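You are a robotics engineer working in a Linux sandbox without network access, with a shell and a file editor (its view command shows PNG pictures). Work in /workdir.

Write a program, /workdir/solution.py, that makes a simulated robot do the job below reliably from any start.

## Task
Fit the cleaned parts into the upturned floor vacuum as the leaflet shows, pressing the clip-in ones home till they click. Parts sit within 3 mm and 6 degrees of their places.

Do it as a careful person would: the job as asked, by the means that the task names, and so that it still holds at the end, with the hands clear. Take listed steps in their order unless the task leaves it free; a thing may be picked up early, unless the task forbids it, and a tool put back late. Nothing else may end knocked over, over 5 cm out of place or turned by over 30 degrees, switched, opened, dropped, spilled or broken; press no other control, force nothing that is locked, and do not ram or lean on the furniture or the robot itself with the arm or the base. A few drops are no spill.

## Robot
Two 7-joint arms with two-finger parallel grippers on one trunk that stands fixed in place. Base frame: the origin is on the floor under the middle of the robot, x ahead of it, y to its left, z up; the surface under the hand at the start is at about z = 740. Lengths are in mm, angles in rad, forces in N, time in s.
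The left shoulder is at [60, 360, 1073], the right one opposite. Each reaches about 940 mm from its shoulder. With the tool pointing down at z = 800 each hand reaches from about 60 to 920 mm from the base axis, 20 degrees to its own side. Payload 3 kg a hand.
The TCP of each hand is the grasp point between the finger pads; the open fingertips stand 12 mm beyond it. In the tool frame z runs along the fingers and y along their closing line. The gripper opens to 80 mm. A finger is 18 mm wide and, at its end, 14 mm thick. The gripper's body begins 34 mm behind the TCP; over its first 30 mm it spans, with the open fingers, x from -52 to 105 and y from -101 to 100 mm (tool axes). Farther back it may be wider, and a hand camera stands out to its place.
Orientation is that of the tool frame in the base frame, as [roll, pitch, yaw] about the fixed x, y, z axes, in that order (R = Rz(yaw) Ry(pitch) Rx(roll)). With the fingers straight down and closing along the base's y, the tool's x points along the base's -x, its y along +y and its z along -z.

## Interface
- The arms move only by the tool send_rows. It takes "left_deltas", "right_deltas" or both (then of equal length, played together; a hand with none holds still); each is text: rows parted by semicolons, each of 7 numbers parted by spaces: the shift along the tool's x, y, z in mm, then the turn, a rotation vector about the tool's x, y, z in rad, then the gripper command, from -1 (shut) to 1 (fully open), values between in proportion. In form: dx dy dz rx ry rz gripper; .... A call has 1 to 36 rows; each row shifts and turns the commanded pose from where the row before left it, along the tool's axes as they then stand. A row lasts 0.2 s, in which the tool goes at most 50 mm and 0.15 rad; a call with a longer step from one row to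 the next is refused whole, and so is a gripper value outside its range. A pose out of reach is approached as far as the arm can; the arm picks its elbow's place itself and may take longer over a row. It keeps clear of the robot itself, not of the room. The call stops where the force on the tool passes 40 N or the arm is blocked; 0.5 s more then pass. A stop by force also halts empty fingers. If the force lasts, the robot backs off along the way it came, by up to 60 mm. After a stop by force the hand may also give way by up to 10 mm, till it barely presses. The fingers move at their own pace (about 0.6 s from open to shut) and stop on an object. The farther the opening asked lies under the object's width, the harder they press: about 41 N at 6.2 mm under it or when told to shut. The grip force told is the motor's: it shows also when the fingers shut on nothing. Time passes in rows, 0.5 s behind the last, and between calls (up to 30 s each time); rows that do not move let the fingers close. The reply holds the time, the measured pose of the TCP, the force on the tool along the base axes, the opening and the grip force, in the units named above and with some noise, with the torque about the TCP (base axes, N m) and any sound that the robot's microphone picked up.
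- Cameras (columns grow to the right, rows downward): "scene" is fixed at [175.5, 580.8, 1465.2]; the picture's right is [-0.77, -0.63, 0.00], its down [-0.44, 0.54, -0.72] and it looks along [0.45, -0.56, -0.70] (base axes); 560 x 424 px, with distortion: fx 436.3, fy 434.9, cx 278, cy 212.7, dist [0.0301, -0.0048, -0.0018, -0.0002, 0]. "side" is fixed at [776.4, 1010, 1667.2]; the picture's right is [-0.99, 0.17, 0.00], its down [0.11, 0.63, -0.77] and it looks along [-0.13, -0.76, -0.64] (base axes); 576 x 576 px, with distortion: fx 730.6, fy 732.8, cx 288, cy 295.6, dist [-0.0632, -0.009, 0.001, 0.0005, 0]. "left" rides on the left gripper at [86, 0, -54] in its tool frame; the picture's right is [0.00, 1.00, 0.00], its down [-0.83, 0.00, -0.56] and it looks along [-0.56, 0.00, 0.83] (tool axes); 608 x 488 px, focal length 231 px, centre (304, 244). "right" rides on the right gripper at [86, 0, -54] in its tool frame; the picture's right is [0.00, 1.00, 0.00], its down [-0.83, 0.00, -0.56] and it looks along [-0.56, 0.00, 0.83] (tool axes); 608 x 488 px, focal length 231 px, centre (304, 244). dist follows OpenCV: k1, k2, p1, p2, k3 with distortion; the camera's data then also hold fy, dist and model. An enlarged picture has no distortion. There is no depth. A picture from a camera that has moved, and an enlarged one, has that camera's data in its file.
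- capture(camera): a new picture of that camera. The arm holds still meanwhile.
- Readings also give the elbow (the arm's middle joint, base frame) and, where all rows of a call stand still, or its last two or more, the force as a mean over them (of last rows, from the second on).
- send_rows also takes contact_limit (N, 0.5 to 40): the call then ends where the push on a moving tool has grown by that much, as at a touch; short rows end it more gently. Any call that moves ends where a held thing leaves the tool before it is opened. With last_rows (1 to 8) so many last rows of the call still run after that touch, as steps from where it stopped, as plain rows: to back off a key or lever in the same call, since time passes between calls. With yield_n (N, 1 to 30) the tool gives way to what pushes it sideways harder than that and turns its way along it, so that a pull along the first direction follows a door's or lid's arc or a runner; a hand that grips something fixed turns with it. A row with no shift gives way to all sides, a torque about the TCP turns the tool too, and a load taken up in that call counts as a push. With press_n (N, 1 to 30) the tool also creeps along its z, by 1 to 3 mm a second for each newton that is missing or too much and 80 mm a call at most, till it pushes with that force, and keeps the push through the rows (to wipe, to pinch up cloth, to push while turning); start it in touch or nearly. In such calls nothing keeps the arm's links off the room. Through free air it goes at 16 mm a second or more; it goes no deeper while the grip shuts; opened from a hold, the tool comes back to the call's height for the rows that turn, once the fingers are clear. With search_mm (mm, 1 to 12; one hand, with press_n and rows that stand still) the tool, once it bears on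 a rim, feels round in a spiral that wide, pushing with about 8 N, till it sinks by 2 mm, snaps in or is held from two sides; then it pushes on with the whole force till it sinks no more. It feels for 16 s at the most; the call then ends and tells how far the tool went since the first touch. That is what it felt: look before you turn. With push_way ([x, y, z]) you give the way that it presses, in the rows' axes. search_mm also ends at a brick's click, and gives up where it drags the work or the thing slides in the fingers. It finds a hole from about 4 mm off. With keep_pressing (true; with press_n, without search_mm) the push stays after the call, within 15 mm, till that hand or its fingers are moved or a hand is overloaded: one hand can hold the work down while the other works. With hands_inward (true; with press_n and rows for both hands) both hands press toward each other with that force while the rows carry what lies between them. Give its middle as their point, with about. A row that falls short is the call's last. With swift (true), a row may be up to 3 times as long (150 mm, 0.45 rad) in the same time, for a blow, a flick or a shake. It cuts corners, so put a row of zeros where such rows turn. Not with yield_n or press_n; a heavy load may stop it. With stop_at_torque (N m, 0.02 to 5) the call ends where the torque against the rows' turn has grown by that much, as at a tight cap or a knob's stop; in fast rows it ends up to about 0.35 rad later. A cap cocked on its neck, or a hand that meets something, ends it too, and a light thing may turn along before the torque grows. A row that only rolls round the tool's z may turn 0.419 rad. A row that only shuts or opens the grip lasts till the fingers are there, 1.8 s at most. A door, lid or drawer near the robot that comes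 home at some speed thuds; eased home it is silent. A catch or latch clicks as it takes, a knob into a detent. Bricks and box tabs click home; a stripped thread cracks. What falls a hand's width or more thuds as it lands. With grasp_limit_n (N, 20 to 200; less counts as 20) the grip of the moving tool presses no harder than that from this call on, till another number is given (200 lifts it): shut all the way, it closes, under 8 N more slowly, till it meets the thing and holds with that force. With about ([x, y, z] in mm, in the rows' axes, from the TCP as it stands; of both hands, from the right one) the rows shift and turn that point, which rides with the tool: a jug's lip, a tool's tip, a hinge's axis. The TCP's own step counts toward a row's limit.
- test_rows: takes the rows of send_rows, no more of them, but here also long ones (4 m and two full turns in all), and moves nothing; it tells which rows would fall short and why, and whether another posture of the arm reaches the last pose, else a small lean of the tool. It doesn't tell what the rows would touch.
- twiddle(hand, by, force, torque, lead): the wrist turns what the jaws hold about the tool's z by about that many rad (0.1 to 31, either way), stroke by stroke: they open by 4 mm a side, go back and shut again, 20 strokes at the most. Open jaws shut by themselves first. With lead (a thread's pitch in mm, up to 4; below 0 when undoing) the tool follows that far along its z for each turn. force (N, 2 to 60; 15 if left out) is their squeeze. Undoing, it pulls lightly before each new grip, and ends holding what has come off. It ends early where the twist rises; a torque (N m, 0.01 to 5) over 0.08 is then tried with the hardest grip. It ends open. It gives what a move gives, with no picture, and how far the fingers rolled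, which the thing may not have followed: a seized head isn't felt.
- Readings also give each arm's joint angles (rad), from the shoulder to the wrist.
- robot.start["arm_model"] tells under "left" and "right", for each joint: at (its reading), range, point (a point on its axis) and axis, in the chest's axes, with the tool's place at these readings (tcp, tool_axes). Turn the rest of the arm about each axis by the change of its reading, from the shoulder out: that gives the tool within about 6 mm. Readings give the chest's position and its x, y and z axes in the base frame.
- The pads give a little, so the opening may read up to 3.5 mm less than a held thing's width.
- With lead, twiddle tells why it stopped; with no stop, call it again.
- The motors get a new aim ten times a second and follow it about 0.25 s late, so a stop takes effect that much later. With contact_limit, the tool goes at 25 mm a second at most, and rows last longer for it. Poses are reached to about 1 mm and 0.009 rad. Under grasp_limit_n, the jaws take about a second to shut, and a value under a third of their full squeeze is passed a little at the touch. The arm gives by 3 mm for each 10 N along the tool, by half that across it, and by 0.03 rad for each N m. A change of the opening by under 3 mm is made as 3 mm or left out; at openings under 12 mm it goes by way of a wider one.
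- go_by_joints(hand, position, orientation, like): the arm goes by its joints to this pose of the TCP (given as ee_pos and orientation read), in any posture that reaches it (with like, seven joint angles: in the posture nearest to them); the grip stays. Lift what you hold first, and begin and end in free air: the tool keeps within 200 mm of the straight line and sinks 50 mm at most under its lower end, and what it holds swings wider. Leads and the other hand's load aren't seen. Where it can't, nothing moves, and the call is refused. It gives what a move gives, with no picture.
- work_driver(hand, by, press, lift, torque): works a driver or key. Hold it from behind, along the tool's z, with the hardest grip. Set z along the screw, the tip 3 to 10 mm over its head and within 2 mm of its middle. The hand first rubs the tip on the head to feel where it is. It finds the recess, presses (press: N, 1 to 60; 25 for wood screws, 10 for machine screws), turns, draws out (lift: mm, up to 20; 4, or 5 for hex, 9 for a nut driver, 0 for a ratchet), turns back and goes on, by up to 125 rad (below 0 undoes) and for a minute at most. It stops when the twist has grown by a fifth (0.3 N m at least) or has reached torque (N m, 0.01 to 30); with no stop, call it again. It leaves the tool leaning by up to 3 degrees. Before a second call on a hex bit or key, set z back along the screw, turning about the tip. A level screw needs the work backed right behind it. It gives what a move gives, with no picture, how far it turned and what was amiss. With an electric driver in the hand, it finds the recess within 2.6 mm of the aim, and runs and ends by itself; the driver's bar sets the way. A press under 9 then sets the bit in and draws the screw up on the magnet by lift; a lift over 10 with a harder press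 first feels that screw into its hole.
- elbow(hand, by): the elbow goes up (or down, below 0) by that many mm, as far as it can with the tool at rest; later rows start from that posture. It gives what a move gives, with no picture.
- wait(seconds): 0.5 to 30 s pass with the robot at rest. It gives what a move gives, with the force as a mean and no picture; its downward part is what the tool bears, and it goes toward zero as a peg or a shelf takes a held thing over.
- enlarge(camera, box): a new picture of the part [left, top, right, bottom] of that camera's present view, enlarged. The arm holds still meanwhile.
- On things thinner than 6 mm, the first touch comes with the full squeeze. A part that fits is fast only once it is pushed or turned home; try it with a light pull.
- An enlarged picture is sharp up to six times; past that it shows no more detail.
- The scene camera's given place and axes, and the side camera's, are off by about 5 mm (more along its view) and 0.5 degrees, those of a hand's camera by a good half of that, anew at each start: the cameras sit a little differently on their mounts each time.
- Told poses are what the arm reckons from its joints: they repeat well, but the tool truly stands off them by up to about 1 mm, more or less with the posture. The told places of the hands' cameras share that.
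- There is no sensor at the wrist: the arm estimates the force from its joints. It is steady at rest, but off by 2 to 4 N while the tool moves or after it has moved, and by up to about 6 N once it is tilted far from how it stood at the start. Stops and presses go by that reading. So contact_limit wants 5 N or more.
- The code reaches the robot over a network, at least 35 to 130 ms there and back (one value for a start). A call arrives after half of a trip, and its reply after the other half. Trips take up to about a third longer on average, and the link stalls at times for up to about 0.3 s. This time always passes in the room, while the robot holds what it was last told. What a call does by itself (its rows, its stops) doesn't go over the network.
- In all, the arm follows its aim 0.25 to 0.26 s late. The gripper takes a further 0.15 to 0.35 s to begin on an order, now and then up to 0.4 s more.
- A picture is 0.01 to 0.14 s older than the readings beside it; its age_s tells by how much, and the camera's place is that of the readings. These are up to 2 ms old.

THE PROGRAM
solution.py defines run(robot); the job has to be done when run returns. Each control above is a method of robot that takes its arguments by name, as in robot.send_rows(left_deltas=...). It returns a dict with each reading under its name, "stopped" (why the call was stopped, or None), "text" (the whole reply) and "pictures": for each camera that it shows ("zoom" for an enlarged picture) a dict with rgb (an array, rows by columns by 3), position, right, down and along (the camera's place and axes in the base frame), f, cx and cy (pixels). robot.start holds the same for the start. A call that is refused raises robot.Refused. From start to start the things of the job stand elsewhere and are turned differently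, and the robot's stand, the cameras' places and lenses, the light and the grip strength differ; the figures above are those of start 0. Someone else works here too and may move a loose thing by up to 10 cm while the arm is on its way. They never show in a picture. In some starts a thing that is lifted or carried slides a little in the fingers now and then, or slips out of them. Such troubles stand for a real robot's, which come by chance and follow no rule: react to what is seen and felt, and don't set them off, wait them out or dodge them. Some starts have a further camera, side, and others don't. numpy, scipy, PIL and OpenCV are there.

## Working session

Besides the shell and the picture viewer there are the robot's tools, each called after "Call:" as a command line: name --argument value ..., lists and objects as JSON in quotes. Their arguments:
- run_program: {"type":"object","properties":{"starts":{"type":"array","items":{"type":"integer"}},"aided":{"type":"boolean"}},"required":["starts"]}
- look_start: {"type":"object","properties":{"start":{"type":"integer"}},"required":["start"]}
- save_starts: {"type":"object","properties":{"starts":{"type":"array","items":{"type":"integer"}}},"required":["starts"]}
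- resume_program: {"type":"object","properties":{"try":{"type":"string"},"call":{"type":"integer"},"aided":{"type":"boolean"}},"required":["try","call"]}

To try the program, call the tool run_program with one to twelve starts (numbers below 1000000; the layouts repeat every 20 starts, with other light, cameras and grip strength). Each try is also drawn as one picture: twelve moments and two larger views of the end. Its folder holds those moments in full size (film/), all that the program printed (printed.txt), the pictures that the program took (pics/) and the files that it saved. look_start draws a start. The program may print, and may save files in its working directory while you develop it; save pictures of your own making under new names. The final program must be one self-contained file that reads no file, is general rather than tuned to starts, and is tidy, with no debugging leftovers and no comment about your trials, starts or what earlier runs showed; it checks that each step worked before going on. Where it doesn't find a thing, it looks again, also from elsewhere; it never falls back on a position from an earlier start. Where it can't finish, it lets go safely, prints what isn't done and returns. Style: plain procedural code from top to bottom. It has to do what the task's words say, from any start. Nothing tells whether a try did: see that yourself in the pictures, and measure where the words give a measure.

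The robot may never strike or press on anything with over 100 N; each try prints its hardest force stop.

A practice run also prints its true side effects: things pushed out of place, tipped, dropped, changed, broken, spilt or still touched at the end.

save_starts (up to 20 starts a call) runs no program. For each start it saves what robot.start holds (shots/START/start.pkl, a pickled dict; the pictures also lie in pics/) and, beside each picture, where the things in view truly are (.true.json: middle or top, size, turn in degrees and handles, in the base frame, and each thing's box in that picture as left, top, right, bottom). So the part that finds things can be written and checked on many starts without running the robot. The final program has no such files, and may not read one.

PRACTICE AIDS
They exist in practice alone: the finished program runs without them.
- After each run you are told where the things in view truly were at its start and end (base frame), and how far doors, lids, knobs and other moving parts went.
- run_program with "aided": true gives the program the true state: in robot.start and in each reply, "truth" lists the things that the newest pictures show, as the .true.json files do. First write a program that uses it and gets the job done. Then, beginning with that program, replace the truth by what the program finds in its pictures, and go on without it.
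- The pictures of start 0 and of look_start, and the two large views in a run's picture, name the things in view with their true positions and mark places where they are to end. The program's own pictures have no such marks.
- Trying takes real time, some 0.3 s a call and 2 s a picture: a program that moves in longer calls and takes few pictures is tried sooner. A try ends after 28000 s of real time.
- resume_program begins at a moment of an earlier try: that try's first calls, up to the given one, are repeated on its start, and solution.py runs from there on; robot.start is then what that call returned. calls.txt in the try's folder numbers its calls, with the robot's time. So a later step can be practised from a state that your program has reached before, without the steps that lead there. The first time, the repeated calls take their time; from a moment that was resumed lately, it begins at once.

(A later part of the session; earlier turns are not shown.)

```bash
cd /workdir && cat tmp/t1.py tmp/t4.py tmp/t6.py tmp/truth.py; cat runs/010_start0/printed.txt | cut -c1-220 | head -150
```

```text
import pickle,time
exec(open('/workdir/solution.py').read())
class R:
    start=pickle.load(open('/workdir/shots/0/start.pkl','rb'))
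    class Refused(Exception): pass
import sys; sys.path.insert(0,'/workdir/tmp')
from truth import truth
R.start['truth']=truth(0)
set_up(R)
print(S['shoulder'],six(S['lens']['left']['on_tool']))
for h in HANDS: print(posture(h,tool_of(h)))
park=lambda h:0; calibrate=lambda h:0
survey()
print(np.round(viewpoint('left',[600,0,798],300,0,34.2),2))
for step in STEPS:
    t=time.time()
    thing = next(thing for thing in S["things"] if thing["kind"] == step[0] and "seat" not in thing)
    for _ in range(3):
        maps = height_maps(thing)
        plan = next(transfers(thing, seats_of(step), maps, False), None) or next(transfers(thing, seats_of(step), maps, True), None)
        if plan is None: print('NO PLAN',step); break
        note(step[0], plan["hand"], six(plan["grasp"]["pose"] @ DOWN), plan["goal"][:3, 3], plan["seated"], plan["short"], plan["cost"],time.time()-t)
        if plan['seated']: thing['seat']=inverse(S['chassis'])@plan['goal']; break
        thing['pose']=plan['goal']
t=time.time(); w=routes('left',tool_of('left'),shift(600,0,860)@DOWN,height_maps()); print(time.time()-t,[p[:3,3].round() for p in w[0]])
thing=[t for t in S['things'] if t['kind']=='wheel'][0]; maps=height_maps(thing)
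print(free_spots(maps,thing['pose'][:3,3]))
for h in HANDS:
    print([round(grasp_cost(h,'wheel',g,thing['pose'],maps,False)[0],1) for g in GRASPS['wheel']])
    print([round(grasp_cost(h,'wheel',g,seats_of(STEPS[8])[0],maps,True)[0],1) for g in GRASPS['wheel']])
    print([round(grasp_cost(h,'wheel',g,shift(550,250,740)@turn('z',60),maps,False)[0],1) for g in GRASPS['wheel']])
exec(open('/workdir/dev/rv.py').read())
import time
ims=[]
for st in sys.argv[1:]:
    t0=time.time()
    R=load(f'011_start{st}'); views=[getview(r) for r in R]
    S.update(table=740.,things=[],log=[]); S['mat']=find_mat(views)
    S['chassis']=find_chassis(views); T=tposes(truth(int(st)%20))
    print(st,'chassis err',six(inverse([p for k,p in T if k=='chassis'][0])@S['chassis']).round(1))
    for h in HANDS:
        vs=[v for v in views if v['hand']==h]; ch=[p for k,p in T if k=='chassis'][0]
        q,_=fit_outline(vs,'chassis',lambda q,v:(ch,v['told']@nudge(q)),[3,3,3,.4,.4,.4],(7,5,3,2)); S['mount'][h]=nudge(q); S['chassis']=ch
    find_parts(views,[s[0] for s in STEPS])
    def err(th):
        k=th['kind']; return min(((np.linalg.norm(middle_of(k,p)-middle_of(k,th['pose'])),angle_between(p,th['pose'])) for kk,p in T if kk==k))
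    print('  ',len(S['things']),' '.join(f"{t['kind'][:4]}:{t['sure']:.2f}({err(t)[0]:.0f},{err(t)[1]:.0f})" for t in S['things']))
    print('   false:',' '.join(f"{t['kind'][:4]}:{t['sure']:.2f}/{t['over']:.1f}" for t in S['log'] if t['sure']>0.12 and not any(t['pose'] is u['pose'] for u in S['things'])))
    t1=time.time(); H=map_clutter(views); print('   secs',round(t1-t0,1),round(time.time()-t1,1))
    rgb=np.dstack([plan_of(views,[v['rgb'][...,k] for v in views],745) for k in (2,1,0)]).astype(np.uint8)
    hm=cv2.applyColorMap(np.clip(H*1.2,0,255).astype(np.uint8),cv2.COLORMAP_JET); hm[H==0]=rgb[H==0]
    for t in S['things']:
        c,_=cv2.findContours(footprint(pieces_at(t['kind'],t['pose'])),cv2.RETR_LIST,cv2.CHAIN_APPROX_NONE); cv2.drawContours(hm,c,-1,(255,0,255),1)
    ims.append(np.ascontiguousarray(hm[::-1,::-1]))
sheet(ims,2,1.0 if len(ims)<5 else 0.6)
exec(open('/workdir/dev/rv.py').read())
ims=[]
def prep(st):
    R=load(f'011_start{st}'); views=[getview(r) for r in R]
    T=tposes(truth(int(st)%20)); ch=[p for k,p in T if k=='chassis'][0]
    S.update(table=740.,things=[dict(kind=k,pose=p) for k,p in T if k!='chassis'],chassis=ch); 
    for h in HANDS:
        vs=[v for v in views if v['hand']==h]
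        q,_=fit_outline(vs,'chassis',lambda q,v:(ch,v['told']@nudge(q)),[3,3,3,.4,.4,.4],(7,5,3,2)); S['mount'][h]=nudge(q)
    S['mat']=find_mat(views); S['clutter']=map_clutter(views)
    return views
if __name__=='__main__':
  for st in sys.argv[1:]:
    views=prep(st)
    for i in (6,8,9,10,11,7):
        im=picture(views[i],label=i); m=S['clear'][i]>0; im[m]=im[m]*0.6+np.array([0,90,0]); ims.append(im[:430])
  sheet(ims,3,0.85)
import json,glob
def truth(i):
    out=[]
    for f in sorted(glob.glob(f'/workdir/shots/{i}/pics/*.true.json')):
        for t in json.load(open(f))['things']:
            if not any(o['name']==t['name'] and o['centre']==t['centre'] for o in out): out.append(t)
    return out
if __name__=='__main__':
    import collections
    d=collections.defaultdict(list)
    for i in range(20):
        for t in truth(i):
            d[t['name']].append((i,t))
    for n in d:
        print(n, set(tuple(t['size']) for i,t in d[n]), set(k for i,t in d[n] for k in t))
        print('   ', ' '.join(f"{i}:({t['centre'][0]:.0f},{t['centre'][1]:.0f},{t['centre'][2]:.0f},y{t['yaw']:.0f},t{t['tilt']})" for i,t in d[n]))
[2 t4]     send_rows {} stop: None {"right joints allow a turn about the tool's z of": [3.665, -4.014]} p [329.9, -560.6, 1122.4] F [0.7, -0.8, -0.4] gap 80.1
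[4 t8]     send_rows {} stop: None {'left_mean force': [0.11, 2.36, -0.07], 'right_mean force': [1.44, -1.63, -1.47], "left joints allow a turn about the tool's z of": [4.363, -2.094]} p [543.5, 50.9, 966.7] F [0.2, 2.2,
[7 t11]     send_rows {} stop: None {"left joints allow a turn about the tool's z of": [3.142, -3.316]} p [645.9, 84.0, 1006.1] F [0.8, 1.1, 1.1] gap 80.1
[10 t15]     send_rows {} stop: None {"left joints allow a turn about the tool's z of": [3.84, -2.094]} p [633.2, -5.7, 1017.3] F [1.2, 0.6, -1.2] gap 80.1
[13 t19]     send_rows {} stop: None {'left_mean force': [0.85, 1.19, -0.58], 'right_mean force': [0.39, -1.83, -0.35], "left joints allow a turn about the tool's z of": [5.236, -1.047]} p [556.8, -54.9, 1005.6] F [0.7, 
[14 t19] calibrated left 4 [-0.0, -0.2, 0.2, -0.1, -0.0, -0.4, -3.3, -1.3, -0.6, 0.3, 0.3, 0.2] 0.98 [649.8, -17.0, 798.2, -0.1, 0.0, -88.4]
[16 t24]     send_rows {} stop: None {"left joints allow a turn about the tool's z of": [4.014, -3.665]} p [329.9, 559.2, 1126.4] F [0.6, 0.3, -1.0] gap 80.1
[18 t29]     send_rows {} stop: None {'left_mean force': [0.67, 0.47, -0.72], 'right_mean force': [-0.12, 0.22, -0.54], "right joints allow a turn about the tool's z of": [2.094, -3.665]} p [539.8, -81.7, 965.9] F [-0.7,
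[21 t32]     send_rows {} stop: None {"right joints allow a turn about the tool's z of": [0.873, -5.236]} p [558.4, 25.1, 1004.9] F [0.7, 0.7, 0.1] gap 80.1
[24 t36]     send_rows {} stop: None {"right joints allow a turn about the tool's z of": [2.094, -4.014]} p [631.7, -27.3, 1018.0] F [0.7, 1.8, -1.4] gap 80.1
[27 t41]     send_rows {} stop: None {'left_mean force': [0.35, 0.83, 0.3], 'right_mean force': [0.12, -0.32, -0.42], "right joints allow a turn about the tool's z of": [3.142, -3.142]} p [641.4, -118.4, 1004.5] F [0.4, 
[28 t41] calibrated right 4 [-0.2, 1.1, 0.5, 0.0, 0.1, -0.3, 0.8, 0.7, -0.9, -0.0, 0.0, 0.5] 0.97 [650.9, -16.8, 798.7, -0.0, 0.1, -88.7]
[28 t41] ===== battery right [0.0, 0.0, 23.0, 0.0, -0.0, 180.0] [586.9, -18.2, 774.2] True 14.66 2.95
[29 t43]     send_rows {} stop: None {'left_mean force': [0.22, 0.78, 0.36], 'right_mean force': [0.36, -0.3, -0.21], "right joints allow a turn about the tool's z of": [3.142, -3.142]} p [641.4, -118.3, 1004.5] F [0.3, 
[31 t46]     send_rows {} stop: None {'left_mean force': [0.69, 0.45, 0.55], 'right_mean force': [0.04, -0.02, -0.2], "right joints allow a turn about the tool's z of": [3.491, -3.316]} p [667.1, -226.7, 832.6] F [-0.1, 
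[32 t46] last look battery [0.4, 0.8, 0.1] 0.17 0.9
[33 t48]     send_rows {} stop: None {"right joints allow a turn about the tool's z of": [3.491, -3.316]} p [667.0, -226.4, 808.6] F [0.6, 0.3, 0.9] gap 40.0
[34 t49]     send_rows {'contact_limit': 8} stop: None {"right joints allow a turn about the tool's z of": [3.491, -3.316]} p [667.3, -226.2, 786.5] F [0.5, 1.3, -0.6] gap 40.0
[35 t51]     send_rows {'contact_limit': 8} stop: None {"right joints allow a turn about the tool's z of": [3.491, -3.316]} p [667.3, -225.8, 762.6] F [0.4, -0.9, 0.4] gap 40.0
[36 t53]     send_rows {} stop: None {'left_mean force': [0.3, 0.0, -0.77], 'right_mean force': [0.23, -0.87, 0.59], "right joints allow a turn about the tool's z of": [3.491, -3.316]} p [667.2, -225.8, 762.7] F [0.5, -0
[37 t54]     send_rows {} stop: None {'left_mean force': [0.31, 0.0, -0.74], 'right_mean force': [0.29, -0.89, 0.64], "right joints allow a turn about the tool's z of": [3.491, -3.316]} p [667.2, -225.9, 762.7] F [0.6, -
[37 t54] gripped battery 29.4 40.8 [-0.2, 0.3, 0.1, 0.2, 0.1, -0.1]
[39 t55]     send_rows {} stop: None {"right joints allow a turn about the tool's z of": [3.491, -3.316]} p [667.9, -226.1, 787.3] F [-0.7, 0.0, -1.0] gap 29.4
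[41 t58]     send_rows {} stop: None {"right joints allow a turn about the tool's z of": [3.665, -3.142]} p [586.0, -18.2, 842.3] F [-1.1, -0.3, -1.0] gap 29.4
[43 t58] held battery [0.8, -0.1, -0.8, -0.0, -1.6, 0.1] 0.99
[43 t58] chassis [0.4, -0.4, 0.0, -0.0, -0.0, -0.1] 0.93
[44 t59]     send_rows {} stop: None {"right joints allow a turn about the tool's z of": [3.665, -3.142]} p [586.0, -17.7, 830.2] F [-0.5, -0.2, -1.9] gap 29.4
[44 t59] stage [0.1, 0.5, -0.3, 0.3, 0.0, -0.1]
[45 t60]     send_rows {} stop: None {"right joints allow a turn about the tool's z of": [3.665, -3.142]} p [586.9, -17.1, 820.6] F [0.3, 0.3, -0.9] gap 29.4
[45 t60] stage [-0.5, -0.4, 0.3, 0.3, 0.0, -0.1]
[46 t62]     send_rows {'contact_limit': 8} stop: None {"right joints allow a turn about the tool's z of": [3.665, -3.142]} p [586.2, -17.8, 811.3] F [-0.9, 0.7, 0.4] gap 29.4
[46 t62] down battery short 14.66 None [-0.4, -0.2, 14.9] [-0.9, 0.7, 0.4]
[48 t63]     send_rows {} stop: None {'left_mean force': [0.52, 0.98, -0.65], 'right_mean force': [-0.76, 0.3, 1.34], "right joints allow a turn about the tool's z of": [3.665, -3.142]} p [586.0, -17.8, 811.3] F [-0.5, 0
[49 t64]     send_rows {} stop: None {"right joints allow a turn about the tool's z of": [3.665, -3.142]} p [586.3, -17.8, 860.8] F [-0.2, -0.2, -0.2] gap 36.4
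[50 t64] check battery [0.7, -0.2, 0.9, 0.0, 0.4, 0.0] 0.78
[51 t66]     send_rows {} stop: None {'left_mean force': [0.98, 0.74, -0.19], 'right_mean force': [-0.29, -0.22, -0.16], "right joints allow a turn about the tool's z of": [3.665, -3.142]} p [586.3, -17.8, 860.9] F [-0.3
[53 t68]     send_rows {} stop: None {'left_mean force': [0.25, 0.07, 0.09], 'right_mean force': [-0.6, 0.95, -1.78], "right joints allow a turn about the tool's z of": [3.665, -3.142]} p [586.9, -18.8, 836.7] F [-0.6, 1
[54 t69]     send_rows {} stop: None {"right joints allow a turn about the tool's z of": [3.665, -3.142]} p [586.5, -18.2, 821.5] F [-1.4, 0.1, -0.6] gap 0.0
[55 t71]     send_rows {'contact_limit': 6} stop: None {"right joints allow a turn about the tool's z of": [3.665, -3.142]} p [587.3, -18.1, 807.2] F [-1.4, -2.0, 3.1] gap 0.0
[55 t71] touch battery [0.7, 0.4, 0.3]
[56 t73]     send_rows {'press_n': 8} stop: None {'left_mean force': [0.37, 0.5, -0.2], 'right_mean force': [-2.07, -1.85, 7.49], "right joints allow a turn about the tool's z of": [3.665, -3.142]} p [587.3, -18.1, 807.2
[56 t73] pressed battery 8 [0.7, 0.4, 0.3]
[57 t75]     send_rows {'press_n': 18} stop: None {'left_mean force': [0.37, 0.49, -0.22], 'right_mean force': [-5.62, -4.29, 17.12], "right joints allow a turn about the tool's z of": [3.665, -3.142]} p [587.6, -17.9, 8
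[57 t75] pressed battery 18 [1.0, 0.6, 0.2]
[58 t78]     send_rows {'press_n': 30} stop: None {'left_mean force': [0.39, 0.5, -0.22], 'right_mean force': [-10.42, -7.69, 29.27], "right joints allow a turn about the tool's z of": [3.665, -3.142]} p [587.7, -17.9, 8
[58 t78] pressed battery 30 [1.1, 0.6, 0.2]
[59 t79]     send_rows {} stop: None {"right joints allow a turn about the tool's z of": [3.665, -3.142]} p [585.6, -19.5, 841.9] F [-1.1, 0.3, -1.5] gap 0.0
[60 t79] check battery [-0.4, 0.3, 0.5, -0.1, 0.1, -0.2] 0.7
[60 t79] ===== cover right [0.0, 0.0, 17.0, 0.0, -0.0, 180.0] [586.6, -18.5, 795.8] True 0.0 0.01
[61 t81]     send_rows {} stop: None {'left_mean force': [-0.05, 1.5, -0.11], 'right_mean force': [-1.29, 0.23, -1.61], "right joints allow a turn about the tool's z of": [3.665, -3.142]} p [585.5, -19.5, 841.8] F [-1.4,
[63 t84]     send_rows {} stop: None {"right joints allow a turn about the tool's z of": [4.363, -2.443]} p [687.1, -347.7, 827.3] F [-1.4, -0.1, 0.8] gap 22.1
[64 t84] last look cover [0.2, -0.1, 0.2] 0.61 0.83
[65 t85]     send_rows {} stop: None {"right joints allow a turn about the tool's z of": [4.363, -2.443]} p [687.2, -347.1, 801.8] F [0.5, 0.5, 0.1] gap 22.1
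[66 t87]     send_rows {'contact_limit': 8} stop: None {"right joints allow a turn about the tool's z of": [4.363, -2.443]} p [687.4, -348.7, 781.5] F [-0.3, 0.8, 0.4] gap 22.1
[67 t89]     send_rows {'contact_limit': 8} stop: None {"right joints allow a turn about the tool's z of": [4.363, -2.443]} p [687.1, -348.9, 756.8] F [0.6, -0.7, 1.3] gap 22.1
[68 t91]     send_rows {} stop: None {'left_mean force': [0.48, -0.2, -0.26], 'right_mean force': [0.61, -0.45, 1.25], "right joints allow a turn about the tool's z of": [4.363, -2.443]} p [687.0, -348.9, 756.9] F [0.8, 
[69 t92]     send_rows {} stop: None {'left_mean force': [0.48, -0.23, -0.24], 'right_mean force': [0.6, -0.25, 1.31], "right joints allow a turn about the tool's z of": [4.363, -2.443]} p [687.0, -349.0, 756.9] F [0.7, 
[69 t92] gripped cover 10.9 41.2 [0.9, 0.4, 0.3, 0.0, 0.0, -0.0]
[71 t93]     send_rows {} stop: None {"right joints allow a turn about the tool's z of": [4.363, -2.443]} p [687.5, -347.2, 782.5] F [-0.1, 0.2, -0.8] gap 10.9
[73 t96]     send_rows {} stop: None {"right joints allow a turn about the tool's z of": [3.665, -3.142]} p [587.0, -19.4, 840.1] F [-1.9, -1.3, -0.6] gap 10.9
[75 t96] held cover [0.9, -0.2, -1.2, 0.1, -0.3, -0.1] 0.72
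[75 t96] chassis [0.1, 0.2, 0.1, -0.0, -0.0, 0.0] 0.94
[76 t98]     send_rows {} stop: None {"right joints allow a turn about the tool's z of": [3.665, -3.142]} p [586.1, -19.2, 826.3] F [-0.2, 0.0, -1.2] gap 10.9
[76 t98] stage [0.6, 0.6, 0.0, -0.2, -0.0, 0.1]
[77 t99]     send_rows {} stop: None {"right joints allow a turn about the tool's z of": [3.665, -3.142]} p [586.9, -18.6, 817.1] F [0.1, 0.2, 0.3] gap 10.9
[77 t99] stage [-0.0, -0.2, 0.2, -0.2, -0.2, 0.1]
[78 t100]     send_rows {'contact_limit': 8} stop: stopped in row 2 (right hand): the force on the tool changed by as much as was asked; the commanded pose now lies on the row's line, as far along as the tool got {"right
[78 t100] down cover short 0.0 stopped in row 2 (right hand): the force on the tool changed by as much as was asked; the commanded pose now lies on the row's line, as far along as the tool got [0.5, 0.1, 2.1] [0.8, -1.1,
[80 t102]     send_rows {} stop: None {'left_mean force': [-0.82, -0.79, 0.49], 'right_mean force': [1.1, -0.69, 1.06], "right joints allow a turn about the tool's z of": [3.665, -3.142]} p [587.1, -18.3, 813.1] F [1.4, 
[81 t103]     send_rows {} stop: None {"right joints allow a turn about the tool's z of": [3.665, -3.142]} p [587.0, -18.6, 863.3] F [-0.1, -0.6, -1.4] gap 17.9
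[82 t103] check cover [1.7, 0.0, 4.1, 0.2, -0.6, -0.0] 0.81
[83 t105]     send_rows {} stop: None {'left_mean force': [-0.96, 0.12, -0.66], 'right_mean force': [-0.02, -0.71, -1.42], "right joints allow a turn about the tool's z of": [3.665, -3.142]} p [587.0, -18.6, 863.1] F [0.
[85 t107]     send_rows {} stop: None {'left_mean force': [-1.06, 0.03, -0.5], 'right_mean force': [-0.22, 0.21, -0.3], "right joints allow a turn about the tool's z of": [3.665, -3.142]} p [586.9, -18.2, 851.6] F [-0.3,
[86 t108]     send_rows {} stop: None {"right joints allow a turn about the tool's z of": [3.665, -3.142]} p [586.0, -18.7, 837.5] F [0.2, 0.1, 0.0] gap 0.0
[87 t109]     send_rows {'contact_limit': 6} stop: stopped in row 2 (right hand): the force on the tool changed by as much as was asked; the commanded pose now lies on the row's line, as far along as the tool got {"right
[87 t109] touch cover [0.5, -0.4, 1.2]
[88 t112]     send_rows {'press_n': 8} stop: None {'left_mean force': [-1.42, -0.57, -0.04], 'right_mean force': [-1.9, -1.06, 7.59], "right joints allow a turn about the tool's z of": [3.665, -3.142]} p [587.8, -18.9, 8
[88 t112] pressed cover 8 [1.0, -0.2, 1.1]
[89 t114]     send_rows {'press_n': 18} stop: None {'left_mean force': [-1.43, -0.58, -0.06], 'right_mean force': [-5.22, -3.12, 16.94], "right joints allow a turn about the tool's z of": [3.665, -3.142], 'heard': 'snap'
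[89 t114] pressed cover 18 [0.6, -0.2, 0.0]
[90 t116]     send_rows {'press_n': 30} stop: None {'left_mean force': [-1.43, -0.59, -0.08], 'right_mean force': [-10.84, -7.27, 29.24], "right joints allow a turn about the tool's z of": [3.665, -3.142]} p [587.5, -18.
[90 t116] pressed cover 30 [0.7, -0.1, 0.0]
[91 t118]     send_rows {} stop: None {"right joints allow a turn about the tool's z of": [3.665, -3.142]} p [586.3, -18.7, 858.8] F [-1.2, 0.2, -0.7] gap 0.0
[92 t118] check cover [0.9, 0.1, 3.9, 0.1, 0.1, -0.0] 0.82
[92 t118] ===== rubber roller left [69.5, 0.0, 32.0, 0.0, -0.0, 0.0] [675.0, -16.8, 771.7] True 8.29 11.88
[94 t123]     send_rows {} stop: None {"right joints allow a turn about the tool's z of": [3.665, -4.014]} p [333.5, -561.1, 1122.8] F [-1.0, -0.9, 0.0] gap 0.0
[95 t125]     send_rows {} stop: None {'left_mean force': [0.26, 0.54, -0.38], 'right_mean force': [-1.02, -1.1, -0.11], "left joints allow a turn about the tool's z of": [4.014, -3.665]} p [330.3, 559.1, 1126.2] F [0.2,
[97 t131]     send_rows {} stop: None {'left_mean force': [0.09, 0.6, 0.24], 'right_mean force': [-0.55, -0.75, -0.39], "left joints allow a turn about the tool's z of": [3.491, -3.491]} p [439.4, -75.4, 842.8] F [0.4, 0
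[98 t131] last look rubber roller [0.4, -0.1, 0.1] 0.35 1.0
[99 t133]     send_rows {} stop: None {"left joints allow a turn about the tool's z of": [3.491, -3.491]} p [440.3, -75.0, 816.9] F [0.1, 2.4, 0.2] gap 37.7
[100 t134]     send_rows {'contact_limit': 8} stop: None {"left joints allow a turn about the tool's z of": [3.491, -3.491]} p [440.2, -74.9, 796.3] F [-0.2, 0.5, 1.3] gap 37.7
[101 t136]     send_rows {'contact_limit': 8} stop: None {"left joints allow a turn about the tool's z of": [3.491, -3.491]} p [440.8, -75.0, 772.4] F [0.3, 0.0, 0.6] gap 37.7
[102 t138]     send_rows {} stop: None {'left_mean force': [0.5, 0.05, 0.48], 'right_mean force': [-0.18, -0.29, -0.48], "left joints allow a turn about the tool's z of": [3.491, -3.491]} p [440.9, -75.0, 772.4] F [0.6, 
[103 t139]     send_rows {} stop: None {'left_mean force': [0.51, 0.05, 0.56], 'right_mean force': [-0.16, -0.26, -0.49], "left joints allow a turn about the tool's z of": [3.491, -3.491]} p [440.9, -75.0, 772.4] F [0.7,
[103 t139] gripped rubber roller 27.0 40.4 [0.2, 0.5, -0.3, 0.1, 0.2, -0.2]
[105 t140]     send_rows {} stop: None {"left joints allow a turn about the tool's z of": [3.491, -3.491]} p [439.9, -74.8, 796.9] F [-0.5, 0.3, -1.5] gap 27.0
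[107 t143]     send_rows {} stop: None {"left joints allow a turn about the tool's z of": [2.967, -3.316]} p [676.6, -85.6, 851.6] F [0.0, 0.9, -0.5] gap 27.0
[109 t143] held rubber roller [-0.6, 0.2, -0.5, -0.1, 2.9, 0.1] 0.82
[109 t143] chassis [-0.5, -0.3, -0.5, 0.0, -0.0, 0.4] 0.97
[110 t144]     send_rows {} stop: None {"left joints allow a turn about the tool's z of": [2.967, -3.316]} p [676.7, -85.1, 839.0] F [-0.4, 0.4, -0.4] gap 27.0
[110 t144] stage [-0.3, 0.2, 0.0, -0.0, 0.3, -0.2]
[111 t146]     send_rows {} stop: None {"left joints allow a turn about the tool's z of": [2.967, -3.316]} p [676.7, -85.0, 829.8] F [1.2, -0.1, -0.6] gap 27.0
[111 t146] stage [-0.1, 0.2, 0.2, -0.0, -0.0, 0.2]
[112 t147]     send_rows {'contact_limit': 8} stop: None {"left joints allow a turn about the tool's z of": [2.967, -3.316]} p [676.5, -84.4, 810.8] F [0.3, 0.3, 1.8] gap 27.0
[112 t147] down rubber roller short 8.29 None [0.3, 0.4, 7.7] [0.3, 0.3, 1.8]
[114 t149]     send_rows {} stop: None {'left_mean force': [0.23, -0.2, 1.49], 'right_mean force': [0.07, -0.39, 0.07], "left joints allow a turn about the tool's z of": [2.967, -3.316]} p [676.6, -84.4, 810.8] F [0.2, -
[115 t150]     send_rows {} stop: None {"left joints allow a turn about the tool's z of": [2.967, -3.316]} p [676.3, -84.8, 861.3] F [-0.7, -0.4, -1.9] gap 34.1
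[116 t150] check rubber roller [-2.1, -0.5, 2.1, -0.2, 1.0, 0.4] 0.94
[117 t152]     send_rows {} stop: None {'left_mean force': [-0.94, -0.37, -1.76], 'right_mean force': [0.02, 0.09, 0.51], "left joints allow a turn about the tool's z of": [2.967, -3.316]} p [676.4, -84.8, 861.2] F [-0.9
[119 t154]     send_rows {} stop: None {'left_mean force': [0.07, -0.58, -0.32], 'right_mean force': [0.03, -0.2, -0.09], "left joints allow a turn about the tool's z of": [2.967, -3.491]} p [674.3, -15.7, 837.6] F [0.4,
[120 t155]     send_rows {} stop: None {"left joints allow a turn about the tool's z of": [2.967, -3.491]} p [675.0, -15.8, 823.4] F [-0.3, -0.9, -0.6] gap 0.0
[121 t157]     send_rows {'contact_limit': 6} stop: stopped in row 2 (left hand): the force on the tool changed by as much as was asked; the commanded pose now lies on the row's line, as far along as the tool got {"left 
[121 t157] touch rubber roller [-0.1, -0.9, 1.8]
[122 t159]     send_rows {'press_n': 8} stop: None {'left_mean force': [-2.58, 2.95, 7.13], 'right_mean force': [0.51, -0.07, 0.07], "left joints allow a turn about the tool's z of": [2.967, -3.491]} p [675.1, -17.4, 809
[122 t159] pressed rubber roller 8 [0.4, -1.2, 1.4]
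[123 t161]     send_rows {'press_n': 18} stop: None {'left_mean force': [-5.85, 4.33, 17.22], 'right_mean force': [0.52, -0.06, 0.07], "left joints allow a turn about the tool's z of": [2.967, -3.491]} p [675.3, -17.3, 8
[123 t161] pressed rubber roller 18 [0.6, -1.1, 1.3]
[124 t163]     send_rows {'press_n': 30} stop: None {'left_mean force': [-8.51, 6.98, 29.22], 'right_mean force': [0.47, 0.06, 0.09], "left joints allow a turn about the tool's z of": [2.967, -3.491]} p [676.8, -18.1, 80
[124 t163] pressed rubber roller 30 [2.1, -1.9, 1.4]
[125 t165]     send_rows {} stop: None {"left joints allow a turn about the tool's z of": [2.967, -3.491]} p [672.9, -15.6, 840.2] F [-0.1, 0.3, -0.5] gap 0.0
[126 t165] check rubber roller [1.9, -0.2, 3.7, -0.1, -0.3, -0.2] 0.89
[126 t165] ===== bristle roller left [-1.8, 0.0, 23.4, -23.5, 0.0, 178.5] [642.2, -17.1, 771.3] True 18.75 5.41
[127 t167]     send_rows {} stop: None {'left_mean force': [-0.24, 0.29, -0.49], 'right_mean force': [-0.92, 0.44, -0.19], "left joints allow a turn about the tool's z of": [2.967, -3.491]} p [672.9, -15.6, 840.3] F [-0.
[129 t173]     send_rows {} stop: None {'left_mean force': [-0.36, -1.09, -0.91], 'right_mean force': [-0.87, -0.27, -0.3], "left joints allow a turn about the tool's z of": [4.363, -1.745]} p [522.3, 331.4, 832.6] F [-0
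[130 t173] last look bristle roller [0.7, 0.1, 0.1] 0.1 0.7
[131 t174]     send_rows {} stop: None {"left joints allow a turn about the tool's z of": [4.363, -1.745]} p [521.6, 330.9, 808.3] F [-1.0, -1.3, 0.6] gap 35.9
[132 t176]     send_rows {'contact_limit': 8} stop: None {"left joints allow a turn about the tool's z of": [5.411, -1.745]} p [521.7, 330.6, 787.6] F [0.0, -1.1, 1.1] gap 35.9
[133 t178]     send_rows {'contact_limit': 8} stop: None {"left joints allow a turn about the tool's z of": [5.411, -1.745]} p [520.7, 331.2, 763.2] F [-0.5, 0.3, 0.7] gap 35.9
[134 t179]     send_rows {} stop: None {'left_mean force': [-0.41, 0.44, 0.94], 'right_mean force': [-0.45, -1.46, -0.93], "left joints allow a turn about the tool's z of": [5.411, -1.745]} p [520.7, 331.3, 763.2] F [-0.
[135 t180]     send_rows {} stop: None {'left_mean force': [-0.41, 0.48, 1.02], 'right_mean force': [-0.46, -1.44, -0.92], "left joints allow a turn about the tool's z of": [5.411, -1.745]} p [520.8, 331.3, 763.2] F [-0.
[135 t180] gripped bristle roller 24.2 41.3 [-0.3, 0.9, 0.3, -0.1, 0.0, 0.2]
[137 t182]     send_rows {} stop: None {"left joints allow a turn about the tool's z of": [5.411, -1.745]} p [521.7, 330.2, 789.0] F [0.0, -0.2, -0.1] gap 24.2
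[139 t188]     send_rows {} stop: None {"left joints allow a turn about the tool's z of": [2.967, -3.316]} p [644.7, -18.2, 844.1] F [1.5, 1.1, -1.6] gap 24.2
[141 t188] held bristle roller [-0.5, -0.2, 0.2, 0.1, 0.0, -0.1] 0.54
[141 t188] chassis [0.0, -0.3, 0.1, 0.0, 0.0, -0.1] 1.0
[142 t190]     send_rows {} stop: None {"left joints allow a turn about the tool's z of": [2.967, -3.316]} p [642.3, -18.5, 831.0] F [0.5, 0.9, 0.1] gap 24.2
[142 t190] stage [0.2, 0.1, -0.2, -0.3, 0.1, -0.1]
[143 t191]     send_rows {} stop: None {"left joints allow a turn about the tool's z of": [2.967, -3.316]} p [642.2, -18.5, 821.9] F [0.9, 1.7, 0.1] gap 24.2
[143 t191] stage [0.2, 0.0, -0.1, 0.1, -0.1, -0.0]
[144 t192]     send_rows {'contact_limit': 8} stop: None {"left joints allow a turn about the tool's z of": [2.967, -3.316]} p [641.7, -18.3, 812.4] F [0.1, 0.8, 0.0] gap 24.2
[144 t192] down bristle roller short 18.75 None [-0.6, 0.3, 17.6] [0.1, 0.8, 0.0]
[146 t194]     send_rows {} stop: None {'left_mean force': [0.78, 0.51, -0.7], 'right_mean force': [-0.19, -1.54, -0.04], "left joints allow a turn about the tool's z of": [2.967, -3.316]} p [641.6, -18.4, 812.4] F [0.4,
[147 t195]     send_rows {} stop: None {"left joints allow a turn about the tool's z of": [2.967, -3.316]} p [642.0, -19.0, 862.6] F [1.0, 0.8, 0.2] gap 32.0
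[148 t195] check bristle roller [0.2, 0.5, -0.3, -0.2, 0.8, 0.1] 0.53
[149 t197]     send_rows {} stop: None {'left_mean force': [1.0, 1.0, 0.33], 'right_mean force': [-0.3, -1.72, -0.14], "left joints allow a turn about the tool's z of": [2.967, -3.316]} p [642.1, -18.9, 862.5] F [0.9, 1.
[151 t199]     send_rows {} stop: None {'left_mean force': [0.35, 0.05, -0.14], 'right_mean force': [0.33, -0.86, -0.8], "left joints allow a turn about the tool's z of": [3.142, -3.491]} p [642.1, -16.9, 838.1] F [0.4, 
[152 t200]     send_rows {} stop: None {"left joints allow a turn about the tool's z of": [3.142, -3.491]} p [641.9, -17.4, 824.2] F [-1.0, 0.6, 0.3] gap 0.0
[153 t202]     send_rows {'contact_limit': 6} stop: stopped in row 2 (left hand): the force on the tool changed by as much as was asked; the commanded pose now lies on the row's line, as far along as the tool got {"left 
[153 t202] touch bristle roller [0.8, 0.1, 1.6]
[154 t204]     send_rows {'press_n': 8} stop: None {'left_mean force': [-2.98, 2.7, 7.53], 'right_mean force': [-0.31, -0.63, -0.53], "left joints allow a turn about the tool's z of": [3.142, -3.491]} p [642.9, -17.0, 80
```

View /workdir/start0/pics/000_side.png

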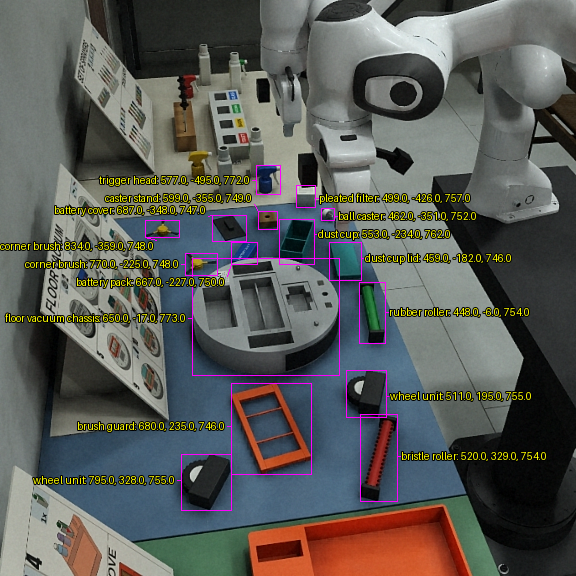

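```bash
cd /workdir && time python3 tmp/t4.py 20 36 38 30
```

```text
[0 t0] chassis found 0.92 [(np.float32(-0.216), 0.68), (np.float32(-0.088), 0.3)]
20 chassis err [-0.1 -2.4  2.3 -0.   0.  -0.5]
   13 cup:0.82(1,0) cove:0.81(0,180) lid:0.77(1,180) batt:0.76(0,180) whee:0.73(0,1) whee:0.69(1,0) rubb:0.65(1,180) bris:0.62(1,180) cast:0.56(0,2) guar:0.54(0,180) brus:0.30(0,121) brus:0.25(1,120) filt:0.24(1,0)
   false: whee:0.33/1.0 cup:0.23/0.7 cup:0.22/0.7 whee:0.22/1.0 cove:0.22/0.8 lid:0.21/1.0 lid:0.19/0.7 cove:0.19/0.8 lid:0.17/0.7 guar:0.15/0.5 cove:0.13/0.0 bris:0.12/0.7
[0 t0] leaflet 844.8 -239.11 182.96 1.0
   secs 24.6 1.6
[0 t0] chassis found 0.9 [(np.float32(-0.196), 0.79), (np.float32(-0.103), 0.45)]
36 chassis err [ 2.6 -1.4  4.9  0.   0.   0.2]
   13 cup:0.89(1,1) whee:0.84(0,180) cove:0.84(1,0) whee:0.83(1,0) filt:0.83(1,1) batt:0.81(1,180) lid:0.81(1,179) rubb:0.76(1,180) bris:0.73(1,1) cast:0.63(0,5) brus:0.50(1,0) guar:0.49(0,180) brus:0.36(1,120)
   false: cove:0.32/0.8 whee:0.27/1.0 cup:0.25/0.7 lid:0.22/1.0 cove:0.22/0.5 lid:0.21/0.6 cup:0.21/0.7 whee:0.21/0.7 lid:0.16/0.7 cup:0.16/1.0 bris:0.14/0.7 bris:0.14/0.7 cove:0.13/0.0
[0 t0] leaflet 771.19 -261.13 158.91 -0.5
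   secs 23.0 1.7
[0 t0] chassis found 0.93 [(np.float32(-0.225), 0.76), (np.float32(-0.095), 0.31)]
38 chassis err [ 2.  -2.5 -2.4 -0.  -0.  -0.1]
   12 whee:0.80(1,0) cup:0.73(1,0) cove:0.67(1,0) bris:0.65(0,180) rubb:0.63(0,180) lid:0.58(1,0) whee:0.53(1,0) batt:0.50(2,0) filt:0.49(1,179) cast:0.46(1,2) guar:0.44(0,180) brus:0.25(1,120)
   false: whee:0.25/1.0 cove:0.22/0.8 cup:0.21/1.0 lid:0.19/1.0 cup:0.18/0.6 cup:0.17/0.7 lid:0.15/0.7 lid:0.15/0.7 guar:0.14/0.5 brus:0.13/0.0 whee:0.12/1.0
[0 t0] leaflet 800.0 -62.0 350.0 0.0
   secs 17.3 1.6
[0 t0] chassis found 0.89 [(np.float32(-0.213), 0.69), (np.float32(-0.103), 0.32)]
30 chassis err [-0.6  1.  -3.6  0.  -0.   0.1]
   13 cup:0.94(0,0) lid:0.83(1,180) cove:0.81(0,180) batt:0.80(0,0) whee:0.78(1,0) whee:0.73(0,0) bris:0.72(1,180) cast:0.60(1,0) rubb:0.59(1,180) brus:0.49(1,0) filt:0.45(1,0) guar:0.44(1,179) brus:0.37(0,120)
   false: lid:0.32/0.7 lid:0.27/1.0 cup:0.25/0.6 cup:0.24/1.0 cup:0.23/0.7 bris:0.22/0.7 whee:0.21/1.0 lid:0.21/0.7 cove:0.20/0.8 whee:0.16/1.0 bris:0.13/0.7
[0 t0] leaflet 698.0 -218.0 190.0 0.0
   secs 16.7 1.5
real	1m30.081s
user	1m36.559s
sys	0m2.178s
```

View /workdir/tmp/a.png

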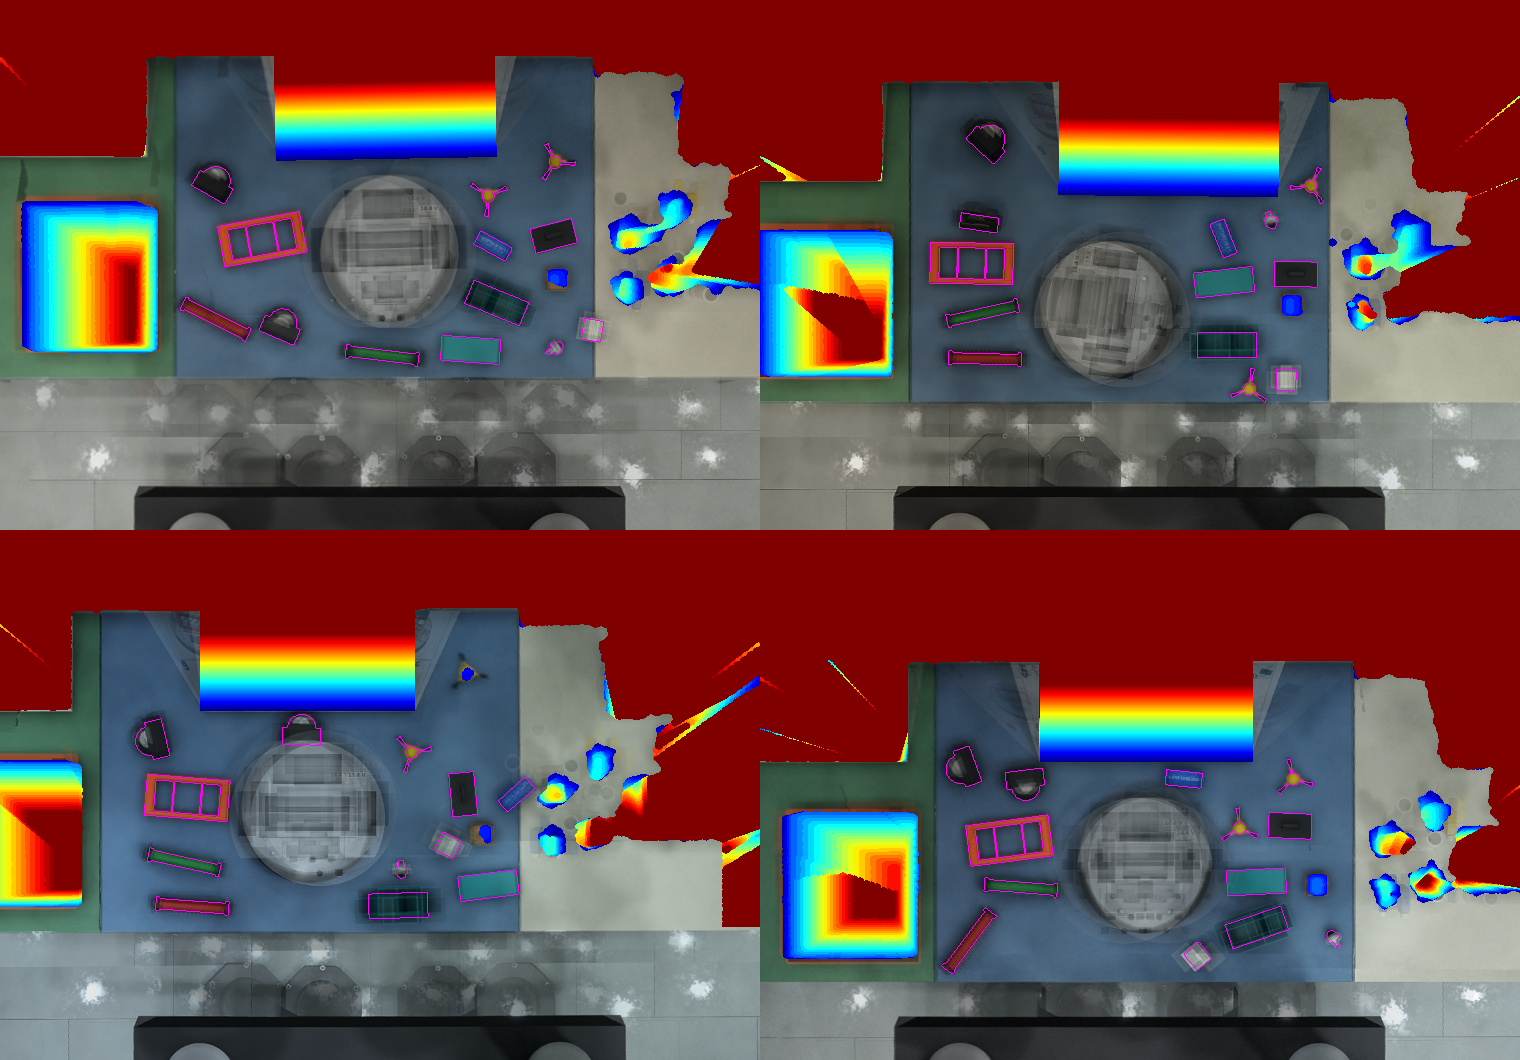

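```bash
cd /workdir && grep -E "=====|last look|gripped|held|down|touch|snap" runs/010_start0/printed.txt | sed -E 's/stopped in row.*tool got/STOP/; s/\{.left_mean.*heard/heard/' | cut -c1-170 | tail -n +24; grep -n "press_n" runs/010_start0/calls.txt | head -2; head -c 1500 runs/010_start0/calls.txt
```

```text
[144 t192] down bristle roller short 18.75 None [-0.6, 0.3, 17.6] [0.1, 0.8, 0.0]
[153 t202] touch bristle roller [0.8, 0.1, 1.6]
[158 t210] ===== guard left [0.0, 36.0, 16.0, 0.0, -0.0, 0.0] [658.2, -16.7, 795.4] True 0.18 0.04
[162 t215] last look guard [-0.4, 0.1, 0.5] 0.47 0.9
[167 t222] gripped guard 9.1 41.5 [-0.5, -0.3, 0.1, -0.1, 0.0, -0.3]
[173 t227] held guard [-0.0, 0.1, -0.1, 0.4, -0.0, 0.1] 0.81
[176 t230] down guard short 0.18 None [0.2, -0.5, 1.4] [-0.5, -0.2, 4.7]
[185 t240] touch guard [0.3, 0.1, 0.9]
[188 t247]     send_rows {'press_n': 30} stop: None heard': 'snap'} p [658.8, -16.6, 819.4] F [-11.4, 8.6, 29.6] gap 58.5
[190 t248] ===== cup right [13.6, -1.8, 43.9, 11.8, -11.8, 89.4] [735.3, -14.4, 763.0] True 6.77 7.37
[196 t264] last look cup [0.2, -1.0, 0.5] 0.75 0.94
[201 t271] gripped cup 2.3 40.9 [-0.1, 0.6, 0.8, 0.3, -0.3, 0.3]
[207 t278] held cup [-1.4, 0.5, 0.0, -0.2, 0.7, -0.2] 0.95
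[210 t283] down cup short 6.77 None [0.2, -0.3, 5.8] [-0.9, 0.0, -0.7]
[219 t295] touch cup [-0.1, -0.1, -1.7]
[224 t303] ===== filter right [0.0, 0.0, 37.0, -0.0, -0.0, -90.0] [737.9, -49.8, 765.7] True 17.73 6.25
[228 t309] last look filter [1.0, 0.8, 0.1] 0.06 0.98
[233 t317] gripped filter 38.0 40.2 [-0.2, 0.4, 0.3, -0.1, -0.2, -0.1]
[239 t325] held filter [2.8, -0.1, -1.1, 0.2, -1.6, -0.0] 0.73
[242 t330] down filter short 17.73 None [0.0, 0.4, 17.4] [-0.1, -0.3, 0.0]
[252 t347] touch filter [0.2, 0.6, 1.0]
[257 t355] ===== lid left [0.0, 0.0, 16.5, 0.0, -0.0, 0.0] [737.1, -15.3, 803.9] True 1.03 1.51
[263 t369] last look lid [0.4, 0.1, 0.2] 0.01 1.0
[268 t376] gripped lid 48.9 41.2 [-0.2, -0.2, -0.1, 0.2, 0.1, 0.0]
[274 t381] held lid [-0.3, -0.2, -1.2, 0.0, -0.1, -0.0] 0.93
[277 t384] down lid short 1.03 None [0.1, -0.1, 0.7] [-0.1, 0.7, 1.5]
[286 t395] touch lid [0.4, 0.1, 0.3]
[288 t399]     send_rows {'press_n': 18} stop: None heard': 'snap'} p [736.0, -14.9, 827.3] F [-6.2, 3.4, 17.8] gap 0.0
[291 t402] ===== wheel left [-8.0, 0.0, 24.0, -80.3, -0.0, 161.1] [502.0, 232.0, 740.7] False 0.0 14.63
[295 t413] last look wheel [0.6, -0.6, 0.3] 0.08 0.75
[300 t420] gripped wheel 76.2 40.6 [0.0, 0.2, -0.2, -0.3, -0.2, 0.2]
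[307 t434] held wheel [-0.3, 0.1, 0.5, 0.2, 0.5, -0.3] 1.0
[310 t438] down wheel short 0.0 None [-0.6, -0.4, 0.2] [-2.7, -1.3, 0.0]
[314 t441] ===== wheel right [0.0, 0.0, 50.0, 0.0, -0.0, 90.0] [655.5, 87.3, 765.0] True 6.03 1.71
[320 t456] last look wheel [1.1, 0.6, 0.0] 0.26 0.92
[325 t464] gripped wheel 17.9 41.2 [-0.4, -0.1, 0.4, -0.0, 0.0, -0.2]
[331 t472] held wheel [1.1, -0.1, -0.3, 0.0, 0.3, 0.1] 0.56
[334 t476] down wheel short 6.03 None [-0.1, 0.6, 5.4] [-0.5, 0.4, -0.6]
[343 t486] touch wheel [0.9, 0.4, 0.1]
[346 t493]     send_rows {'press_n': 30} stop: None heard': 'snap'} p [658.2, 87.4, 837.2] F [-9.6, -8.3, 28.6] gap 0.0
[348 t494] ===== wheel left [-8.0, 0.0, 24.0, -0.0, -90.0, -0.0] [704.8, 241.8, 755.7] False 0.0 23.09
[354 t509] last look wheel [0.4, 0.1, 0.2] 0.13 0.92
[359 t517] gripped wheel 75.9 40.8 [-0.1, -0.0, 0.1, -0.1, -0.0, 0.0]
[365 t522] held wheel [0.9, -0.2, -0.3, 0.0, -0.4, 0.0] 1.0
[368 t526] down wheel short 0.0 None [-0.1, -0.8, -0.1] [-0.3, 0.3, 0.1]
[372 t528] ===== wheel left [-8.0, 0.0, 24.0, -85.9, -0.0, 158.2] [464.0, 200.0, 740.7] False 0.0 12.59
[376 t539] last look wheel [0.2, 0.0, 0.1] 0.28 0.73
[381 t547] gripped wheel 75.9 40.8 [0.2, -0.0, 0.3, -0.0, 0.1, -0.2]
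[388 t558] held wheel [0.5, -0.1, 0.4, -0.0, -0.9, 0.1] 0.95
[391 t562] down wheel short 0.0 None [0.4, 0.5, -0.0] [-2.3, -4.9, 2.7]
[395 t564] ===== wheel right [0.0, 0.0, 50.0, -0.0, -0.0, -90.0] [662.7, -120.8, 765.3] True 6.09 1.72
[401 t579] last look wheel [0.6, -1.0, 0.0] 0.59 0.97
[406 t587] gripped wheel 17.9 41.0 [0.5, -0.1, -0.1, 0.2, -0.4, -0.4]
[412 t594] held wheel [-1.4, 0.8, -0.7, -0.6, -0.1, 0.6] 0.86
[415 t598] down wheel short 6.09 None [0.3, -0.0, 5.7] [0.2, -0.9, -0.5]
[424 t608] touch wheel [-0.1, -0.2, 0.4]
[426 t613]     send_rows {'press_n': 18} stop: None heard': 'snap'} p [662.6, -120.0, 837.0] F [-8.4, -2.7, 19.2] gap 0.0
[429 t616] ===== caster right [-5.5, 0.0, 26.0, 0.0, -45.0, 0.0] [539.1, -18.8, 786.5] True 2.96 1.6
[433 t623] last look caster [1.7, 0.1, 0.0] 0.43 0.73
[438 t630] gripped caster 22.6 41.0 [0.0, 0.7, 0.3, -0.0, 0.3, -0.2]
[444 t639] held caster [0.9, 0.1, -0.1, -0.0, -0.4, -0.0] 0.49
[447 t643] down caster short 2.96 None [-0.0, 0.4, 2.5] [-1.5, -1.5, 0.0]
[456 t654] touch caster [0.7, 0.9, 1.7]
[458 t658]     send_rows {'press_n': 18} stop: None heard': 'snap'} p [539.5, -19.7, 832.6] F [-4.6, -3.7, 17.6] gap 0.0
[461 t661] ===== brush right [3.2, 0.0, 17.4, -23.5, 0.0, 178.5] [571.2, 62.1, 798.7] True 0.0 2.39
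[465 t667] last look brush [0.7, -0.4, 0.0] 0.19 1.0
[470 t674] gripped brush 22.6 41.4 [-0.6, 0.7, 0.5, -0.1, 0.1, -0.1]
[476 t679] held brush [-3.1, -0.0, -0.5, 0.0, -2.1, 0.1] 0.67
[479 t683] down brush short 0.0 STOP [0.6, -0.4, 6.5] [-1.2, 1.1, -0.3]
[488 t692] touch brush [1.2, -0.4, 1.1]
[490 t697]     send_rows {'press_n': 18} stop: None heard': 'snap'} p [572.6, 62.0, 826.7] F [-6.7, -4.8, 16.6] gap 0.0
[493 t700] ===== brush right [5.0, 0.0, 15.5, 0.0, -0.0, 180.0] [575.8, -101.2, 798.9] True 0.0 1.33
[497 t706] last look brush [0.5, 0.2, 0.0] 0.18 1.0
[502 t713] gripped brush 22.6 40.6 [-0.3, 0.2, 0.7, 0.2, -0.3, -0.1]
[508 t718] held brush [-1.4, -0.1, -0.1, 0.0, -1.6, 0.1] 0.81
[511 t722] down brush short 0.0 STOP [0.1, -0.1, 7.4] [-0.3, 0.5, 0.9]
[520 t732] touch brush [0.3, 0.3, 1.3]
[522 t736]     send_rows {'press_n': 18} stop: None heard': 'snap'} p [576.7, -101.8, 826.9] F [-7.2, -3.0, 18.4] gap 0.0
1 0.5 s test_rows
2 3.9 s send_rows
3 4.1 s test_rows
4 7.5 s send_rows
5 7.6 s enlarge
6 7.9 s test_rows
7 10.9 s send_rows
8 11.1 s enlarge
9 11.3 s test_rows
10 15.2 s send_rows
11 15.3 s enlarge
12 15.6 s test_rows
13 18.8 s send_rows
14 19.0 s enlarge
15 19.6 s test_rows
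16 24.3 s send_rows
17 24.5 s test_rows
18 28.7 s send_rows
19 28.8 s enlarge
20 29.1 s test_rows
21 32.2 s send_rows
22 32.3 s enlarge
23 32.6 s test_rows
24 36.4 s send_rows
25 36.5 s enlarge
26 36.9 s test_rows
27 40.7 s send_rows
28 40.8 s enlarge
29 43.2 s send_rows
30 43.3 s test_rows
31 46.4 s send_rows
32 46.5 s enlarge
33 47.7 s send_rows
34 49.4 s send_rows
35 51.1 s send_rows
36 52.6 s send_rows
37 53.6 s send_rows
38 53.7 s enlarge
39 54.9 s send_rows
40 55.1 s test_rows
41 57.7 s send_rows
42 57.8 s capture
43 58.0 s enlarge
44 59.2 s send_rows
45 60.3 s send_rows
46 61.5 s send_rows
47 61.6 s capture
48 63.2 s send_rows
49 64.4 s send_rows
50 64.5 s enlarge
51 66.3 s send_rows
52 66.5 s test_rows
53 68.3 s send_rows
54 69.3 s send_rows
55 70.8 s send_rows
56 73.1 s send_rows
57 75.3 s send_rows
58 77.5 s send_rows
59 78.8 s send_rows
60 78.9 s enlarge
61 80.8 s send_rows
62 81.0 s test_rows
63 84.0 s send_rows
64 84.1 s enlarge
65 85.3 s send_rows
66 87.0 s send_rows
67 88.8 s send_rows
68 90.6 s send_rows
69 91.7 s send_rows
70 91.8 s enlarge
71 92.9 s send_rows
72 93.1 s test_rows
73 96.3 s send_rows
74 96.4 s capture
75 96.7 s enlarge
76 97.9 s send_rows
77 98.9 s send_rows
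78 100.1 s se
```

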